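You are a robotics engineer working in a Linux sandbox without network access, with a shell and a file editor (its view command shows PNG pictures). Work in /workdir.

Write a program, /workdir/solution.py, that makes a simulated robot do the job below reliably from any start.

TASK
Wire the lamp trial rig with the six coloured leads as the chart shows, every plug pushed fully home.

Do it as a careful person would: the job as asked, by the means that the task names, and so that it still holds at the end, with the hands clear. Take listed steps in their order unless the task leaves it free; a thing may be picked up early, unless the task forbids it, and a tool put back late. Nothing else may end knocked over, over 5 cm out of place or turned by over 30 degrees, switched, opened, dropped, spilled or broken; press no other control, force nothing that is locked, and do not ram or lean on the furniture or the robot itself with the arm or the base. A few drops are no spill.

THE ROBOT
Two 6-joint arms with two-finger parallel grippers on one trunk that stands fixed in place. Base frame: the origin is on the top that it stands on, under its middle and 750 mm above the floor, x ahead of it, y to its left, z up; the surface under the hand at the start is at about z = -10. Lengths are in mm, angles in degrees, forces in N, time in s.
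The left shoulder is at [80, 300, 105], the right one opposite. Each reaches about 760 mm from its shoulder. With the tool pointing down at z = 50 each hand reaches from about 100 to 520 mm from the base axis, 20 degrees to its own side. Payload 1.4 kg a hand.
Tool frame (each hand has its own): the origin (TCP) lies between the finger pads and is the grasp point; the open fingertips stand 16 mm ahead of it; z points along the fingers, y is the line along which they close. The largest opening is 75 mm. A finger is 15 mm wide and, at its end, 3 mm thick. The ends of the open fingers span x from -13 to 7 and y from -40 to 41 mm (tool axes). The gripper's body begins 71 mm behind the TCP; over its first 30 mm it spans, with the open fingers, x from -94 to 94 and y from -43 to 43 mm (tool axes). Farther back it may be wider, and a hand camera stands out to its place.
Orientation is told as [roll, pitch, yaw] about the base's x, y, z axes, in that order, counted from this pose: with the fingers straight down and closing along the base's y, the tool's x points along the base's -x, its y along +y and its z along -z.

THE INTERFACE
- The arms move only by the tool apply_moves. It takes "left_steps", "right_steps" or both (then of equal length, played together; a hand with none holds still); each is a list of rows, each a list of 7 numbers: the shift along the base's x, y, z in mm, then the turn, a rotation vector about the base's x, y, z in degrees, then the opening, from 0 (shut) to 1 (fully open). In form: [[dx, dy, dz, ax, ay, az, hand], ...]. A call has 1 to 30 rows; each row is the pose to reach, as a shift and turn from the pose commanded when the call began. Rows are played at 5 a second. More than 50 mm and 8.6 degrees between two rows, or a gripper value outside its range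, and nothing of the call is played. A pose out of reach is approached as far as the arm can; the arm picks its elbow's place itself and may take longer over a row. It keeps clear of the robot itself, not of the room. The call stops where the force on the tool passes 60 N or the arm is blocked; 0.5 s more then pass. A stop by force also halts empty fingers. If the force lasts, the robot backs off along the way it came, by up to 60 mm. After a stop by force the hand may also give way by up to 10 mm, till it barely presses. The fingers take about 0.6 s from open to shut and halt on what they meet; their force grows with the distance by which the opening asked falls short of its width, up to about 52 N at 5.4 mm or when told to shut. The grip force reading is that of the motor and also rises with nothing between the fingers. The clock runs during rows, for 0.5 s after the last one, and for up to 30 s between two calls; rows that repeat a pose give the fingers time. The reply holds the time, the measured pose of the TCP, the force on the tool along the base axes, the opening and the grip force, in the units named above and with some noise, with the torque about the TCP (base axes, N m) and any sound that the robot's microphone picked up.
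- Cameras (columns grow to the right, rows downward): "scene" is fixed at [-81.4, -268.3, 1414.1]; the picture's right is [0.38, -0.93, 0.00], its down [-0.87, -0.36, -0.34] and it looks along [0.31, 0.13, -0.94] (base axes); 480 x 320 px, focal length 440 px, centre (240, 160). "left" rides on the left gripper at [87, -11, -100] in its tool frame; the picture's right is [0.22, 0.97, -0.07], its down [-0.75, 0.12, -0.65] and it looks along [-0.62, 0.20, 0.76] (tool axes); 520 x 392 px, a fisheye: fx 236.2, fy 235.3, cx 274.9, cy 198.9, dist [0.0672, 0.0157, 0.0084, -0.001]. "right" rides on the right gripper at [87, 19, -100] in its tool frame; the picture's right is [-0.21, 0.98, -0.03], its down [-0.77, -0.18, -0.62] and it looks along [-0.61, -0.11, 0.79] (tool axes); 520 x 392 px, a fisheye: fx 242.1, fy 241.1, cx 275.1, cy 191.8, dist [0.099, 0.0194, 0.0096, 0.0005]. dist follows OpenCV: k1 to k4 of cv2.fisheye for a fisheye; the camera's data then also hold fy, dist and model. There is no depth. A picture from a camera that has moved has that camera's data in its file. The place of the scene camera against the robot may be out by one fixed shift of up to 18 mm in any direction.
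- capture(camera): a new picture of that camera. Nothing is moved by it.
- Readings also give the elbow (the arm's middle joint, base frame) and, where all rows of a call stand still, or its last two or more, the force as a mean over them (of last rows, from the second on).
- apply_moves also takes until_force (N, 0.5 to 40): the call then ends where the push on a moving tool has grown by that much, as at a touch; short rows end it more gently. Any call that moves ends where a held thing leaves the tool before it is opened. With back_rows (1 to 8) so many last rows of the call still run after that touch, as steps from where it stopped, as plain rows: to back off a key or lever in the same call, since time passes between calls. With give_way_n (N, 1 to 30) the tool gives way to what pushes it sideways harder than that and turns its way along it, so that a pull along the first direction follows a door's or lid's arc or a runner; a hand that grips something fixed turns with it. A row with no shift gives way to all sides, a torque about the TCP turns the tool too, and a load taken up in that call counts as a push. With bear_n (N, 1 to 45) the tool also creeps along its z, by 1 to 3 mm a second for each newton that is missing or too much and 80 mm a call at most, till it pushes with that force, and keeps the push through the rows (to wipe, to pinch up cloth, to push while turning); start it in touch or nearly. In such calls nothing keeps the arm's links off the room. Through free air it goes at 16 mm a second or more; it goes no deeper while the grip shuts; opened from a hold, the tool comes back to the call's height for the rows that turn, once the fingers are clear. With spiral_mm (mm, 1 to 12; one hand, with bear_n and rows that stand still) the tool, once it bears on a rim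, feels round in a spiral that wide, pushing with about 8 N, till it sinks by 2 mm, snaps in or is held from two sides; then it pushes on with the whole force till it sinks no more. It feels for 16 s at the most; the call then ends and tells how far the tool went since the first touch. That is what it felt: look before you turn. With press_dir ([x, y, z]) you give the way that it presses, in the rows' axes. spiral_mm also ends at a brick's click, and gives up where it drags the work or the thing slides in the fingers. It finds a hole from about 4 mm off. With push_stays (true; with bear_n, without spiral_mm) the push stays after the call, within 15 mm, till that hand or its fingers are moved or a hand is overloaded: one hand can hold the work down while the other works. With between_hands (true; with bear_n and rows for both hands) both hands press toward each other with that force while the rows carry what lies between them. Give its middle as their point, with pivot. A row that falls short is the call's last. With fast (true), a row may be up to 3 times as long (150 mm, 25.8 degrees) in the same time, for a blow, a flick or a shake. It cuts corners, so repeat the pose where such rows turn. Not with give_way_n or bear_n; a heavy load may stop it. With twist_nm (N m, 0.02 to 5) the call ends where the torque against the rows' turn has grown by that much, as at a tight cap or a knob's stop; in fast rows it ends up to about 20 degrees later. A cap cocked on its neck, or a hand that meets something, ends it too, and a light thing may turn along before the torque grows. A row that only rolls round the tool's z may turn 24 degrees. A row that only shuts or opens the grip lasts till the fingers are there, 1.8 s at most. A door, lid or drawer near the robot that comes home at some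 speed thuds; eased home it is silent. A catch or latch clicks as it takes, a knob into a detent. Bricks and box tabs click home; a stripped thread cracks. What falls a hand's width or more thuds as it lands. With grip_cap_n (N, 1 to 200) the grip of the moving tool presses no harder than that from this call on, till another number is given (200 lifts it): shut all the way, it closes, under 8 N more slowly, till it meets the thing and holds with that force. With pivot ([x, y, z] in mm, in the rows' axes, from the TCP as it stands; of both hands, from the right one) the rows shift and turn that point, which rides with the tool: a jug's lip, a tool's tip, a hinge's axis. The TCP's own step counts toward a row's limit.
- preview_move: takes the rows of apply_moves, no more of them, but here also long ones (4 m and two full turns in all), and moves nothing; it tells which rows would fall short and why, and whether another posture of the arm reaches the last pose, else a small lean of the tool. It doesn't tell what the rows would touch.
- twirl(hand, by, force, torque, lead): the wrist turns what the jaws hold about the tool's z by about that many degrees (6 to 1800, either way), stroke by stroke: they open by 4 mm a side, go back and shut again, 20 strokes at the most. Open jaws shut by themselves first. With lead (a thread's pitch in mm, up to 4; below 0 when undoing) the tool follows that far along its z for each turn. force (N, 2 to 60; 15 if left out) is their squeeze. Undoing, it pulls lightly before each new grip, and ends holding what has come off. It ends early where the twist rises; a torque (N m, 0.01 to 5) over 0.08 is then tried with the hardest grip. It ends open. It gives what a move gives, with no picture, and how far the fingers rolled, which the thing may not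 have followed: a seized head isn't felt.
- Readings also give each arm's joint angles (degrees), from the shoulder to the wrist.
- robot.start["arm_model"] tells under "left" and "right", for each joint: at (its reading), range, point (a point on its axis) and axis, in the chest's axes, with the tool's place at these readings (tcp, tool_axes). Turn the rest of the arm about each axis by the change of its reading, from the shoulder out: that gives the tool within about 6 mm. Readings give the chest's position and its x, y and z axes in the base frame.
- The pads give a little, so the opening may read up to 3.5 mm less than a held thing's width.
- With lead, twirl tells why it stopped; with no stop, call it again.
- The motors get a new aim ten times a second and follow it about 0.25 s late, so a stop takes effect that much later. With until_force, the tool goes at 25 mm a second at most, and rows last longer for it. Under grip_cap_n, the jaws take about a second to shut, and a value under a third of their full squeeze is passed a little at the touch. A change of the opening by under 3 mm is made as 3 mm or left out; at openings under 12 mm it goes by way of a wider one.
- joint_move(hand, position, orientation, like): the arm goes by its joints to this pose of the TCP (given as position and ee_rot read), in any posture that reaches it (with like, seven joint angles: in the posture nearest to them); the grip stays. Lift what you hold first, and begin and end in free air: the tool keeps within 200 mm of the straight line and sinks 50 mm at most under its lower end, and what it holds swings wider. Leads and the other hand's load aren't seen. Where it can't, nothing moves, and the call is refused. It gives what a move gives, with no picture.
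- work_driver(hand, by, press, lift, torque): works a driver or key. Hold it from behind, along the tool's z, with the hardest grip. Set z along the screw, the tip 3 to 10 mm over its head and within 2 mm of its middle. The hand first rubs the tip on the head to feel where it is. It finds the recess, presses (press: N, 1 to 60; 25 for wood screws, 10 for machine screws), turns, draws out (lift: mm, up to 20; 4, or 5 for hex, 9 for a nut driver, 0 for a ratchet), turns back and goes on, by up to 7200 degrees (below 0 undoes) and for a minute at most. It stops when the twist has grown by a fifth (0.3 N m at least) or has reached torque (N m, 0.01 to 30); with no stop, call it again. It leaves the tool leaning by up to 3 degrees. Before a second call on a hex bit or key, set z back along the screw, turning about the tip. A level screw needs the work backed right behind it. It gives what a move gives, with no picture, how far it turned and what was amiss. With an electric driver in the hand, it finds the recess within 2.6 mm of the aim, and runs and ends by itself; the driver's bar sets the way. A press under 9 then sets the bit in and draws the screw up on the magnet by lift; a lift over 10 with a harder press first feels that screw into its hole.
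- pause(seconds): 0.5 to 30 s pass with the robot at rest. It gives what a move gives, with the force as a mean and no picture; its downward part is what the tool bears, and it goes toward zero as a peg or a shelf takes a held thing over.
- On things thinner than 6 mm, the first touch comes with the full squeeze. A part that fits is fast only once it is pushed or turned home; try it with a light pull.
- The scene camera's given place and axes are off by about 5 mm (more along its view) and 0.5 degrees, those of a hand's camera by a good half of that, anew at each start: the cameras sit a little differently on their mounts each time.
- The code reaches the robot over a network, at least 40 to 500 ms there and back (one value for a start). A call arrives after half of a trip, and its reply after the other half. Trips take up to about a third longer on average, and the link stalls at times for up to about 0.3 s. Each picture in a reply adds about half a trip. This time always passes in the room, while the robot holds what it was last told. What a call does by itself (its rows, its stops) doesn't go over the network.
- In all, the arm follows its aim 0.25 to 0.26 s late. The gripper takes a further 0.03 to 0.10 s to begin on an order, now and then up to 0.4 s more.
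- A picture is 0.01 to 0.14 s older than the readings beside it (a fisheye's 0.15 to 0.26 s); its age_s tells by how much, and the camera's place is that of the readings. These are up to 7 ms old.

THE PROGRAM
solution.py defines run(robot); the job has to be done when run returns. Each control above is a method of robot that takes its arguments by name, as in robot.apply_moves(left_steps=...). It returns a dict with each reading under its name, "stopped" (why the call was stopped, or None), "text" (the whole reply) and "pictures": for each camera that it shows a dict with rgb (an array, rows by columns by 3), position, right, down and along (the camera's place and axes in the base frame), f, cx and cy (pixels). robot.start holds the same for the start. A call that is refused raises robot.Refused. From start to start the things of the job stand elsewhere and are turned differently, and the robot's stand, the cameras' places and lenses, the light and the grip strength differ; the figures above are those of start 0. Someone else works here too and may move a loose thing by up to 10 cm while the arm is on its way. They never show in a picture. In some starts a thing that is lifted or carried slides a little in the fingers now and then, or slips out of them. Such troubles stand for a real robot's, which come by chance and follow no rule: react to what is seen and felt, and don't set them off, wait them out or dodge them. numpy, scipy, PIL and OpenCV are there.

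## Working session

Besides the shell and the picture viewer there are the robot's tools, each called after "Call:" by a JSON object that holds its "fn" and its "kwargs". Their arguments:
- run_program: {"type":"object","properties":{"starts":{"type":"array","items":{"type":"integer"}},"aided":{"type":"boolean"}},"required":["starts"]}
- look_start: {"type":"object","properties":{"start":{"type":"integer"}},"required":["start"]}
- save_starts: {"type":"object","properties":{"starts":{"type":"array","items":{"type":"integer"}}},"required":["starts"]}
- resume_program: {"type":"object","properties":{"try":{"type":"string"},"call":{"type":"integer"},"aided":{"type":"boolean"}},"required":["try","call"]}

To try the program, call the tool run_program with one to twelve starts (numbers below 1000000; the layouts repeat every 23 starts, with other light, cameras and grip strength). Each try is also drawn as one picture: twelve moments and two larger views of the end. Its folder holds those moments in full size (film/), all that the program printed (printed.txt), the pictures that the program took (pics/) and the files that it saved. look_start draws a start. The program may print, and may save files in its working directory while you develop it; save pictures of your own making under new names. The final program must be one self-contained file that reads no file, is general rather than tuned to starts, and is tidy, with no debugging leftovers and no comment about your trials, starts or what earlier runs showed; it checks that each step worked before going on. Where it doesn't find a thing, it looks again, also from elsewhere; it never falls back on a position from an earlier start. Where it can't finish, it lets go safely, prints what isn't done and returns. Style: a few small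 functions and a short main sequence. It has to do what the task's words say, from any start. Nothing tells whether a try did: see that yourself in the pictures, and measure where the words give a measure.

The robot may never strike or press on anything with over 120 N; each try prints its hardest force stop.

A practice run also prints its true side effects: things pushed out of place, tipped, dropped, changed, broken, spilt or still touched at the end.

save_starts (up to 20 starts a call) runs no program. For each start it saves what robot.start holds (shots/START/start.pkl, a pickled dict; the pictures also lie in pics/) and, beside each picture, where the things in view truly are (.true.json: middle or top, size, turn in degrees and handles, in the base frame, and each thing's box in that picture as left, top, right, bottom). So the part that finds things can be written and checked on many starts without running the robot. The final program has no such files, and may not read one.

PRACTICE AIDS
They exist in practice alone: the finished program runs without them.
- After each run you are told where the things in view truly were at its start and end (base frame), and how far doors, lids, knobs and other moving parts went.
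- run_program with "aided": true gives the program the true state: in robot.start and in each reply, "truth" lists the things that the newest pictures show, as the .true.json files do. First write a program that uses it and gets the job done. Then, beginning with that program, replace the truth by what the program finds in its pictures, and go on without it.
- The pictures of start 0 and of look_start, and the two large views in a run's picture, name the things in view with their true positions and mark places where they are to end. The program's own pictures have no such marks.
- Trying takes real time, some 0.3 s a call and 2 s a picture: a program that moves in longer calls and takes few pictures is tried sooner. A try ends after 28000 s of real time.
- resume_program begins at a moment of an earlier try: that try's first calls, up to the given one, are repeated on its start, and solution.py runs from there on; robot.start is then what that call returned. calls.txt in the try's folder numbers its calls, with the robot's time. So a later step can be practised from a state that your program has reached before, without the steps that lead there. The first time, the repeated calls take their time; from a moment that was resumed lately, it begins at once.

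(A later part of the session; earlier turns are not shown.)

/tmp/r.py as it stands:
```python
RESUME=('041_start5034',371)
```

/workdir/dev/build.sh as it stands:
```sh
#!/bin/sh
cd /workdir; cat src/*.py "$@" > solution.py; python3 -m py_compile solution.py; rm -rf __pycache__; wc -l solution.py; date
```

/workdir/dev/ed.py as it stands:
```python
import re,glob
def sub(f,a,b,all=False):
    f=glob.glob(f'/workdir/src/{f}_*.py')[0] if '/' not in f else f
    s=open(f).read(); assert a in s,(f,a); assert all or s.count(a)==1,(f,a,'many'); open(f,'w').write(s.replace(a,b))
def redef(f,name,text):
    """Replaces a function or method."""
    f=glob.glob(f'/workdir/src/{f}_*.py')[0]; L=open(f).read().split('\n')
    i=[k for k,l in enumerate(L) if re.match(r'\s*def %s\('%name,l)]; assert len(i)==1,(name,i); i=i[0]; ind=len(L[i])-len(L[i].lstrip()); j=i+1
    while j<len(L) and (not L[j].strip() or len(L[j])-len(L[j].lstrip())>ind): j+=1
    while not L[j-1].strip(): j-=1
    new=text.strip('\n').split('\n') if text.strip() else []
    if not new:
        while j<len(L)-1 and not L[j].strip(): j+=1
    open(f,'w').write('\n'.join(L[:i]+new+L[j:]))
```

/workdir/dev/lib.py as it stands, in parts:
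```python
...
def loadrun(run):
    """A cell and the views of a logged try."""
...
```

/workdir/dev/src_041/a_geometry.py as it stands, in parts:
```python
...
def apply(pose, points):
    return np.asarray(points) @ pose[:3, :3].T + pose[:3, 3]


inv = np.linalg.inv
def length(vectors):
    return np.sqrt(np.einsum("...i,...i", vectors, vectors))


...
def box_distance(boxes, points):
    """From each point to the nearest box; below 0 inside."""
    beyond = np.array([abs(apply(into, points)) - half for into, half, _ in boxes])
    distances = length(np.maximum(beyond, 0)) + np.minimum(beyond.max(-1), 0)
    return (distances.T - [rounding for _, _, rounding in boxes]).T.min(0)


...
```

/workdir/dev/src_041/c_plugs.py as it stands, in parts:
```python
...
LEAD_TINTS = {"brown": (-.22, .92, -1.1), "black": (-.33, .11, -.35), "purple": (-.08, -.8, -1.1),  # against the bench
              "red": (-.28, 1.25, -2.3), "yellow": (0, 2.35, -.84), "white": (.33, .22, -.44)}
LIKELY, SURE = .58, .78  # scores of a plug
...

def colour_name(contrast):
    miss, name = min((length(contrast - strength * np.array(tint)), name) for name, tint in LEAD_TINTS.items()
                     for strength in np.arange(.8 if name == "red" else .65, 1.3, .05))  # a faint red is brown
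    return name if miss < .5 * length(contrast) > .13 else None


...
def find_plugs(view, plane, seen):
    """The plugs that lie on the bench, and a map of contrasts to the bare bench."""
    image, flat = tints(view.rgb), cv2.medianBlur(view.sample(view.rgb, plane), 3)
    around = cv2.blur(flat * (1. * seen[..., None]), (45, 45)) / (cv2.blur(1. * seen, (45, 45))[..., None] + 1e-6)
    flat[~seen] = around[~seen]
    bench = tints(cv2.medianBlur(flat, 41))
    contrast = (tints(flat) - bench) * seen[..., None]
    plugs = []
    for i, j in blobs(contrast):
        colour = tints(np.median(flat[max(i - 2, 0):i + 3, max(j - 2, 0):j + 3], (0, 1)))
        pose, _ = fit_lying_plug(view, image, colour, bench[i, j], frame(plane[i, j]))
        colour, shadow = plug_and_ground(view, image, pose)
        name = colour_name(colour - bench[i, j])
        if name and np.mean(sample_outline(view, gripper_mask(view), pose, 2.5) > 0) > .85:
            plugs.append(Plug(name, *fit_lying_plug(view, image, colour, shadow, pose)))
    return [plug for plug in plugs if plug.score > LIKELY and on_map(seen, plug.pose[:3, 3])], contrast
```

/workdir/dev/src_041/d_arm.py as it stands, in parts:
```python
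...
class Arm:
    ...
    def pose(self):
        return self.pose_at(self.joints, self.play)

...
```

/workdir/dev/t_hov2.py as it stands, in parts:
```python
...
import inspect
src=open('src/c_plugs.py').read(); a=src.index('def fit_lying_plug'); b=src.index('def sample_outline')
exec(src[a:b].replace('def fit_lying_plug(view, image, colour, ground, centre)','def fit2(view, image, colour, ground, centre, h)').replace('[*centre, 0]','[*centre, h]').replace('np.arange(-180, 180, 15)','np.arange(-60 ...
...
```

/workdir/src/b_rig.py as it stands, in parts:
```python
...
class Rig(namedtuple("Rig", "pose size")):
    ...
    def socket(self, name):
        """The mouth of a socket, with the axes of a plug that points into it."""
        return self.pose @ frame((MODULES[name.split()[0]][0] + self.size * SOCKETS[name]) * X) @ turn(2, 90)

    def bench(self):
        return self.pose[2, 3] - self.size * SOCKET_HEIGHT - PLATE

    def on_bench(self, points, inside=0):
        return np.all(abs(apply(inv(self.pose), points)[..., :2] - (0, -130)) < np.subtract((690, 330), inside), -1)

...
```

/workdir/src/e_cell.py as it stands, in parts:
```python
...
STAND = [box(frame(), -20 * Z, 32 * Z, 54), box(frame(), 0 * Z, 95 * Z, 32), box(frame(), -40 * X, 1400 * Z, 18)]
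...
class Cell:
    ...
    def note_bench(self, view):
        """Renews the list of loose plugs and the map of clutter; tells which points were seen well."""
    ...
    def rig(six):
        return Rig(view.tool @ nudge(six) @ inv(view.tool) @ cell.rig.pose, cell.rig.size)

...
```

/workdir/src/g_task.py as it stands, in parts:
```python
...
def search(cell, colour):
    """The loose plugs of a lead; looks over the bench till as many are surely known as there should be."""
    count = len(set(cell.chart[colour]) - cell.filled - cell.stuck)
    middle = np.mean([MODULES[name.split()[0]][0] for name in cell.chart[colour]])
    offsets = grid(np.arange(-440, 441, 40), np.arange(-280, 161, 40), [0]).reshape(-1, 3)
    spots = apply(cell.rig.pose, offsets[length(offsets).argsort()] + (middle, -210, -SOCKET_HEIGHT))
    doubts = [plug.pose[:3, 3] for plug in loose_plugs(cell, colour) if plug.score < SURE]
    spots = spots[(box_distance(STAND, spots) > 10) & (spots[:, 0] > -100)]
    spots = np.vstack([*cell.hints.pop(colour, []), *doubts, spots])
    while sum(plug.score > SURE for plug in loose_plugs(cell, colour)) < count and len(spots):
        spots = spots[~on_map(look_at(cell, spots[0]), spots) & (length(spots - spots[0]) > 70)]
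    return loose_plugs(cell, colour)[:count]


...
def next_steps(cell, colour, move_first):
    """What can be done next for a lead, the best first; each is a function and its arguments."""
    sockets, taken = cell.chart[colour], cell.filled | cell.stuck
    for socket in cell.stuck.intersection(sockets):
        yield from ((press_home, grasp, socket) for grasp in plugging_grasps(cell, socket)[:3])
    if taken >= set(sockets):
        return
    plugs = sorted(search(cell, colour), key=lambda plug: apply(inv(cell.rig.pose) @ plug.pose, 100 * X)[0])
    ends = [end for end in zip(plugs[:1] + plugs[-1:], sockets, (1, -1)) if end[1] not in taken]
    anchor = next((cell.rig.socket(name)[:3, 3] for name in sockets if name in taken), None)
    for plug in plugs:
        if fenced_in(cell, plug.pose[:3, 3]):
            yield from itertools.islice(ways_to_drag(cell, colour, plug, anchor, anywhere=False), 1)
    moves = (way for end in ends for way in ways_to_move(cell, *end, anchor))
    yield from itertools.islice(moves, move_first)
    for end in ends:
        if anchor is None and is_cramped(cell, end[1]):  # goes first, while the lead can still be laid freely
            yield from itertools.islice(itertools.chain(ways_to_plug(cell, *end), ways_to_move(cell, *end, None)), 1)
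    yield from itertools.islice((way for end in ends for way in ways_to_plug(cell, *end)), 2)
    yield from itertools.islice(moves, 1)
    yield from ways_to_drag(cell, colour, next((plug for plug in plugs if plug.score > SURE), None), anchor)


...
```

```bash
cd /workdir && cat > /tmp/e.py <<'E'
import sys; sys.path.insert(0,'dev')
from ed import *
redef('c','colour_name','''def colour_name(tint, bench):
    contrast = tint - bench
    miss, name = min((length(contrast - strength * np.array(LEAD_TINTS[name])), name) for name in LEAD_TINTS
                     for strength in np.arange(.65, 1.3, .05))
    if name in ("red", "brown"):  # told apart by their own hue, since gloss washes out that of the bench
        name = "red" if tint @ (0, -.5, -1) > .62 else "brown"
    return name if miss < .5 * length(contrast) > .13 else None
''')
if 'colour_name(colour, bench' not in open('src/c_plugs.py').read():
    sub('c','colour_name(colour - bench[i, j])','colour_name(colour, bench[i, j])')
    sub('g','''    anchor = next((cell.rig''','''    if len(plugs) == 1:
        ends.sort(key=lambda end: length((cell.rig.socket(end[1]) - plugs[0].pose)[:3, 3]))
    anchor = next((cell.rig''')
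E
python3 /tmp/e.py; grep -n "colour_name" src/* dev/*.py | cut -c1-120; cat > /tmp/a.py <<'E'
exec(open('dev/lib.py').read())
import collections
new=colour_name; N=collections.Counter(); last=[]
def old(t,b):
    contrast=t-b
    miss, name = min((length(contrast - strength * np.array(tint)), name) for name, tint in LEAD_TINTS.items() for strength in np.arange(.8 if name == "red" else .65, 1.3, .05))
    return name if miss < .5 * length(contrast) > .13 else None
def colour_name(t,b):
    n,o=new(t,b),old(t,b); return (n or o) and f'{o}>{n}:{t@(0,-.5,-1):.2f}'
for r in ['040_start50%02d'%i for i in range(12)]+['043_start6000','043_start6022','043_start6073']:
    c,V,C=loadrun(r)
    for i,v in enumerate(V[:30]):
        c.plugs=[]; c.note_bench(v)
        for p in c.plugs:
            k=p.colour.split(':')[0]; N[k,p.score>SURE]+=1
            if len(set(k.split('>')))>1 and p.score>.7: print(r,i,p.colour,apply(inv(c.rig.pose),p.pose[:3,3]).round(),round(p.score,2))
print(N)
E
timeout 560 python3 /tmp/a.py
```

```text
src/c_plugs.py:69:def colour_name(tint, bench):
src/c_plugs.py:178:        name = colour_name(colour, bench[i, j])
dev/t_why.py:18:        print('%.2f'%s,colour-bench[a,b],colour_name(colour-bench[a,b]),'%.2f'%fit_lying_plug(view, imag
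040_start5000 21 brown>red:0.93 [ -67. -274.  -35.] 0.88
040_start5000 25 brown>red:1.03 [ 305. -335.  -35.] 0.91
040_start5006 9 brown>red:0.73 [ 114. -228.  -36.] 0.87
040_start5010 8 brown>red:1.16 [  94. -154.  -34.] 0.78
040_start5011 9 brown>red:1.08 [ -60. -262.  -36.] 0.87
043_start6000 8 brown>red:1.02 [ -68. -266.  -35.] 0.84
043_start6000 10 brown>red:1.13 [ -74. -264.  -35.] 0.81
043_start6000 22 brown>red:0.82 [ -74. -268.  -35.] 0.89
Counter({('brown>brown', np.True_): 277, ('purple>purple', np.True_): 210, ('yellow>yellow', np.True_): 185, ('white>white', np.True_): 148, ('red>red', np.True_): 138, ('black>black', np.True_): 128, ('black>black', np.False_): 36, ('brown>brown', np.False_): 19, ('yellow>yellow', np.False_): 12, ('brown>red', np.True_): 8, ('white>white', np.False_): 8, ('purple>purple', np.False_): 5})
```

```bash
cd /workdir && python3 - <<'E'
import sys; sys.path.insert(0,'dev')
from ed import *
if 'on_bench(spots, 25)' not in open('src/g_task.py').read():
    sub('g','(box_distance(STAND, spots) > 10) & (spots[:, 0] > -100)]','(box_distance(STAND, spots) > 10) & (spots[:, 0] > -100) & cell.rig.on_bench(spots, 25)]')
    sub('g','np.arange(-280, 161, 40)','np.arange(-200, 161, 40)')
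E
awk 'length>120{print FILENAME": "FNR}' src/*; echo "RESUME=('043_start6022',702)" > /tmp/r.py; dev/build.sh /tmp/r.py dev/hook.py
```

```text
1669 solution.py
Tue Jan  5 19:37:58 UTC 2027
```

Call:
{"fn": "resume_program", "kwargs": {"try": "043_start6022", "call": 702}}

```text
start 6022: the program ran to its end; ended at 1684 s after 298 calls; force stops 0; side effects: none; picture: runs/044_start6022/film.png
truly, at the start (base frame, mm): brown rig lead middle [287.0, 17.0, 2.0]; brown lead plug middle [296.0, 159.0, 6.0], turned -9.0 degrees; brown lead plug middle [342.0, -104.0, 6.0], turned -131.0 degrees; black rig lead middle [108.0, 13.0, 2.0]; black lead plug middle [88.0, 167.0, 5.0], turned 12.0 degrees; black lead plug middle [139.0, -138.0, 5.0], turned -158.0 degrees; purple rig lead middle [189.0, 28.0, 2.0]; purple lead plug middle [222.0, 154.0, 5.0], turned 140.0 degrees; purple lead plug middle [234.0, -94.0, 5.0], turned 11.0 degrees; red rig lead middle [247.0, -500.0, 3.0]; red lead plug middle [272.0, -302.0, 5.0], turned 9.0 degrees; red lead plug middle [300.0, -663.0, 5.0], turned -103.0 degrees; yellow rig lead middle [283.0, -436.0, 2.0]; yellow lead plug middle [309.0, -288.0, 5.0], turned -21.0 degrees; yellow lead plug middle [335.0, -564.0, 5.0], turned -123.0 degrees; white rig lead middle [238.0, -398.0, 2.0]
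truly, at the end (base frame, mm): brown rig lead middle [309.0, 130.0, 30.0]; brown lead plug middle [384.0, 184.0, 40.0], turned -85.0 degrees; brown lead plug middle [389.0, 93.0, 40.0], turned -89.0 degrees; black rig lead middle [324.0, -35.0, 31.0]; black lead plug middle [393.0, 54.0, 40.0], turned -64.0 degrees; black lead plug middle [405.0, -106.0, 41.0], turned -78.0 degrees; purple rig lead middle [331.0, -97.0, 27.0]; purple lead plug middle [399.0, -24.0, 40.0], turned 80.0 degrees; purple lead plug middle [408.0, -145.0, 41.0], turned -82.0 degrees; red rig lead middle [358.0, -348.0, 26.0]; red lead plug middle [411.0, -190.0, 40.0], turned -79.0 degrees; red lead plug middle [434.0, -471.0, 40.0], turned -89.0 degrees; yellow rig lead middle [348.0, -321.0, 29.0]; yellow lead plug middle [414.0, -230.0, 40.0], turned 90.0 degrees; yellow lead plug middle [427.0, -380.0, 40.0], turned -93.0 degrees; white rig lead middle [358.0, -418.0, 22.0]
```

```bash
cd /workdir && python3 dev/sm.py 044_start6022 | cut -c1-200; cp -r src dev/src_044; dev/build.sh dev/hook.py; python3 -c "print([(s,s%23) for s in range(7000,7023)])"
```

```text
702 v-1 red.x4^.x6 (332,-573|-75) 0.98 r(t36) COOL IN h10:.96 w11.3ttttpppp IN
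784 v13 red.x15 drag(312,-370|60) r(t0) (289,-469|60) lay
864 v26 red.x9 drag(292,-436|60) r(t0) (293,-509|60) lay
919 v34 red... move(300,-318|142) 0.89 r(t-0)F (262,-360|44) h38:.93 w11.9 lay
956 v38 red. (270,-352|76) 0.89 r(t36) DRIVER 1 h40:.91 w11.6ttpp IN check_sockets end [] real 1636
1668 solution.py
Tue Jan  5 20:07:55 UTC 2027
[(7000, 8), (7001, 9), (7002, 10), (7003, 11), (7004, 12), (7005, 13), (7006, 14), (7007, 15), (7008, 16), (7009, 17), (7010, 18), (7011, 19), (7012, 20), (7013, 21), (7014, 22), (7015, 0), (7016, 1), (7017, 2), (7018, 3), (7019, 4), (7020, 5), (7021, 6), (7022, 7)]
```

```bash
cd /workdir && cat dev/build.sh; python3 dev/t_unused.py | tail; sed -n 1,75p src/a_geometry.py; sed -n 92,190p src/a_geometry.py; cat src/bb_chart.py
```

```text
#!/bin/sh
cd /workdir; cat src/*.py "$@" > solution.py; python3 -m py_compile solution.py; rm -rf __pycache__; wc -l solution.py; date
unused ['_', '__init__', 'run']
longest [(19, 'plug_in'), (20, 'see_held'), (22, 'spot_rig'), (22, 'ways_to_drag'), (23, 'next_steps')]
"""Wires the lamp trial rig.

The hand cameras first look at the rig's lettering from many postures, which tells where the rig is and how far
the arms' readings are off, and the chart is read. Then each plug is found, laid anew if it can't be taken as it
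lies, carried to its socket and pushed till it snaps home. Last the sockets are looked over and the arms parked.

Lengths are in mm, angles in degrees; poses are 4 x 4 matrices.
"""
import itertools
import math
import re
from collections import namedtuple
from contextlib import suppress

import cv2
import numpy as np
from scipy.cluster.hierarchy import fclusterdata
from scipy.interpolate import interp1d
from scipy.optimize import least_squares, linear_sum_assignment
from scipy.spatial.distance import cdist
from scipy.spatial.transform import Rotation

# ---------------------------------------------------------------- geometry

X, Y, Z = np.eye(3)


def frame(position=(0, 0, 0), axes=np.eye(3)):
    pose = np.eye(4)
    pose[:3, :3], pose[:3, 3] = axes, position
    return pose


def turn(axis, angle):
    """The pose that turns about x (0), y (1) or z (2)."""
    i, j = (axis + 1) % 3, (axis + 2) % 3
    pose = np.eye(4)
    pose[i, i] = pose[j, j] = math.cos(math.radians(angle))
    pose[j, i] = math.sin(math.radians(angle))
    pose[i, j] = -pose[j, i]
    return pose


def nudge(six):
    return frame(six[:3]) @ turn(2, six[5]) @ turn(1, six[4]) @ turn(0, six[3])


def apply(pose, points):
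    return np.asarray(points) @ pose[:3, :3].T + pose[:3, 3]


inv = np.linalg.inv


def length(vectors):
    return np.sqrt(np.einsum("...i,...i", vectors, vectors))


def unit(vectors):
    return vectors / (length(vectors)[..., None] + 1e-9)


def heading(vector):
    return math.degrees(math.atan2(vector[1], vector[0]))


def level(headings):
    angles = np.radians(headings)
    return np.stack([np.cos(angles), np.sin(angles), 0 * angles], -1)


def grid(*axes):
    return np.stack(np.meshgrid(*axes, indexing="ij"), -1)


class View:
    """A picture together with the pose of the camera that took it."""

    def __init__(self, picture):
        self.rgb = picture["rgb"]
        axes = np.array([picture[key] for key in ("right", "down", "along")]).T
        self.pose = frame(picture["position"], Rotation.from_matrix(axes).as_matrix())
        self.focal = np.array([picture["f"], picture.get("fy", picture["f"])])
        self.centre = np.array([picture["cx"], picture["cy"]]) - 0.5
        self.fisheye = picture.get("dist") if picture.get("model") == "fisheye" else None

    def pixels(self, points):
        local = apply(inv(self.pose), points)
        off_axis = length(local[..., :2]) + 1e-9
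        angle = np.minimum(np.arctan2(off_axis, local[..., 2]), 1.5)
        if self.fisheye is None:
            radius = np.tan(angle)
        else:
            radius = angle * np.polyval([*self.fisheye[::-1], 1], angle ** 2)
        return self.centre + self.focal * local[..., :2] * (radius / off_axis)[..., None]

    def sample(self, image, points):
        """The image's values at a 2-d array of points in the room; 0 outside the picture."""
        return cv2.remap(image, self.pixels(points).astype(np.float32), None, cv2.INTER_LINEAR)


# ---------------------------------------------------------------- the arms' build

# Joints: base yaw, shoulder, elbow, wrist pitch, wrist yaw, roll; all counted as on the right arm.
FEET = {"left": np.array([60., 300, 0]), "right": np.array([60., -300, 0])}
UPPER_ARM, FOREARM, WRIST, HAND = (0, 0, 264), (245, 0, 60), (74, 0, 0), (44, 0, 166.3)
SHOULDER = (20, 0, 105)


def links(joints):
    """Poses of shoulder, elbow, wrist pitch joint, wrist centre and tool, from the arm's foot."""
    shoulder = turn(2, joints[0]) @ frame(SHOULDER)
    elbow = shoulder @ turn(1, joints[1]) @ frame(UPPER_ARM)
    pitch = elbow @ turn(1, joints[2] - 90) @ frame(FOREARM)
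    wrist = pitch @ turn(1, joints[3]) @ frame(WRIST)
    tool = wrist @ turn(2, joints[4]) @ turn(0, joints[5]) @ turn(1, 90) @ frame(HAND)
    return np.array([shoulder, elbow, pitch, wrist, tool])


def joints_for(tool):
    """The joint angles that put the tool at this pose from the arm's foot, or stretch the arm toward it."""
    x, y, z = tool[:3, 3] - tool[:3, :3] @ HAND
    yaw = heading((x, y))
    hand = turn(2, -yaw) @ tool @ turn(1, -90)
    pitch = math.atan2(-hand[2, 0], hand[0, 0])
    ahead = math.hypot(x, y) - SHOULDER[0] - WRIST[0] * math.cos(pitch)
    above = z - SHOULDER[2] + WRIST[0] * math.sin(pitch)
    upper, fore = UPPER_ARM[2], math.hypot(*FOREARM)
    cosine = (ahead ** 2 + above ** 2 - upper ** 2 - fore ** 2) / (2 * upper * fore)
    bend = math.acos(min(max(cosine, -1), 1))
    shoulder = math.atan2(ahead, above) - math.atan2(fore * math.sin(bend), upper + fore * cosine)
    elbow = bend + math.atan2(FOREARM[2], FOREARM[0])
    return np.degrees([math.radians(yaw), shoulder, elbow, pitch + math.pi / 2 - shoulder - elbow,
                       math.asin(np.clip(hand[1, 0], -1, 1)), math.atan2(-hand[1, 2], hand[1, 1])])


def levers(joints, point):
    """How a point of the tool moves with each joint, in mm per radian."""
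    shoulder, elbow, pitch, wrist, tool = links(joints)
    axes = [Z, shoulder[:3, 1], elbow[:3, 1], pitch[:3, 1], wrist[:3, 2], tool[:3, 2]]
    pivots = np.array([np.eye(4), shoulder, elbow, pitch, wrist, wrist])[:, :3, 3]
    return np.cross(axes, apply(tool, point) - pivots)


def hand_balls():
    """Balls (x, y, z, radius) that outline the fingers, the gripper's body and the camera."""
    balls = [(-44, 0, -130, 40), (-44, 0, -166, 42), (87, 12, -103, 22), (87, -12, -103, 22), (45, 0, -105, 20)]
    for z, front, side in ((11, -3, 14), (-8, -20, 20), (-29, -38, 28), (-44, -56, 36), (-60, -92, 30)):
        balls += [(x, y, z, 3) for x in (4, front) for y in (-side, side)]
    balls += [(-44 + 44 * x, 38 * y, z, 6) for x, y, _ in level(np.arange(0, 360, 30)) for z in (-77, -100)]
    return np.array(balls)


HAND_BALLS = hand_balls()
LINK_RADII = [40, 36, 36, 36, 36, 44] + [40] * 6 + [30, 42]


def arm_balls(foot, joints):
    """Balls that outline upper arm, forearm, the wrist's motor and the hand, in that order."""
    shoulder, elbow, pitch, wrist, tool = foot @ links(joints)
    centres = [np.linspace(shoulder[:3, 3], elbow[:3, 3], 6), np.linspace(apply(elbow, (60, 0, 60)), pitch[:3, 3], 6),
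               apply(wrist, [(-45, 0, 42), (0, 0, 66)]), apply(tool, HAND_BALLS[:, :3])]
    return np.c_[np.vstack(centres), np.r_[LINK_RADII, HAND_BALLS[:, 3]]]


def own_gap(balls):
    """Between the hand and its own upper arm."""
    return ball_gap(balls[len(LINK_RADII):], balls[:6])


# ---------------------------------------------------------------- reading the chart

# The chart has three columns of six fields: a socket, a lead's colour, the socket of that lead's other end.
FIELDS = grid([-130, 10, 148], [0], CHART_ROWS).reshape(-1, 3)
TEXTS = [*SOCKETS, "black", "brown", "purple", "red", "white", "yellow"]
LETTER_WIDTHS = {" I": 28, "123": 56, "LT": 61, "EPSVY": 67, "ABCDHKNRU": 72, "GO": 78, "M": 83, "W": 94}


def text_look(text):
    """A text as the chart sets it, shrunk if it is too long for its field."""
    letters = [lettering(letter, (width - 10, 70), cv2.FONT_HERSHEY_COMPLEX * (letter == "1"))
               for letter in text.upper() for group, width in LETTER_WIDTHS.items() if letter in group]
    line = np.hstack([np.pad(letter, ((0, 0), (5, 5))) for letter in letters])
    height, widest = (16.2, 113.5) if text in SOCKETS else (17.3, 98)
    scale = min(height / line.shape[0], widest / line.shape[1]) / FINE
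    return as_seen(cv2.resize(line, None, fx=scale, fy=scale, interpolation=cv2.INTER_AREA))


TEXT_LOOKS = [text_look(text) for text in TEXTS]


def text_scores(view, rig):
    """How well each field shows each text; the last letter, in which alone some differ, counts for a third."""
    grey = cv2.cvtColor(view.rgb, cv2.COLOR_RGB2GRAY).astype(np.float32)
    window = grid(np.arange(22, -22, -FINE), [0], np.arange(-80, 80, FINE))[:, 0, :, ::-1]

    def score(flat, look):
        whole, last = (cv2.matchTemplate(flat[:, cut:], look[:, cut:], cv2.TM_CCOEFF_NORMED)
                       for cut in (0, look.shape[1] - 36))
        return max((2 * sign * whole + cv2.dilate(sign * last, np.ones((5, 5)))).max() / 3 for sign in (-1, 1))

    flats = (view.sample(grey, apply(rig.pose @ BOARD, field + window)) for field in FIELDS)
    return np.array([[score(flat, look) for look in TEXT_LOOKS] for flat in flats])


def best_reading(scores):
    """The text for each field, none of them twice, and how plain it is: below 0 not seen, over 1 beyond doubt."""
    _, texts = linear_sum_assignment(scores, maximize=True)
    own = scores[:, texts].diagonal()
    loss = own - scores[:, texts]
    loss_by_swap = (loss + loss.T + np.eye(len(texts))).min(1)
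    return texts, np.minimum((own - .55) / .2, loss_by_swap / .06)
```

```bash
cd /workdir && dev/build.sh && grep -n "open(\|pickle\|truth\|import time\|TODO" solution.py; awk 'length>120' solution.py | wc -l; cat dev/t_end.py
```

```text
1569 solution.py
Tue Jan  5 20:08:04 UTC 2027
0
import sys,glob,os,cv2,numpy as np
sys.path.insert(0,'dev'); from mont import mont
ims=[]
for run in sys.argv[1:]:
    F=sorted(glob.glob(f'runs/{run}/pics/*.png'),key=lambda f:int(os.path.basename(f).split('_')[0]))[-3:]
    for f in F:
        im=cv2.imread(f)[::-1,::-1][110:340].copy(); cv2.putText(im,run[9:],(3,14),0,.5,(0,255,255),1); ims.append(im)
mont(ims,'v/a.png',3)
```

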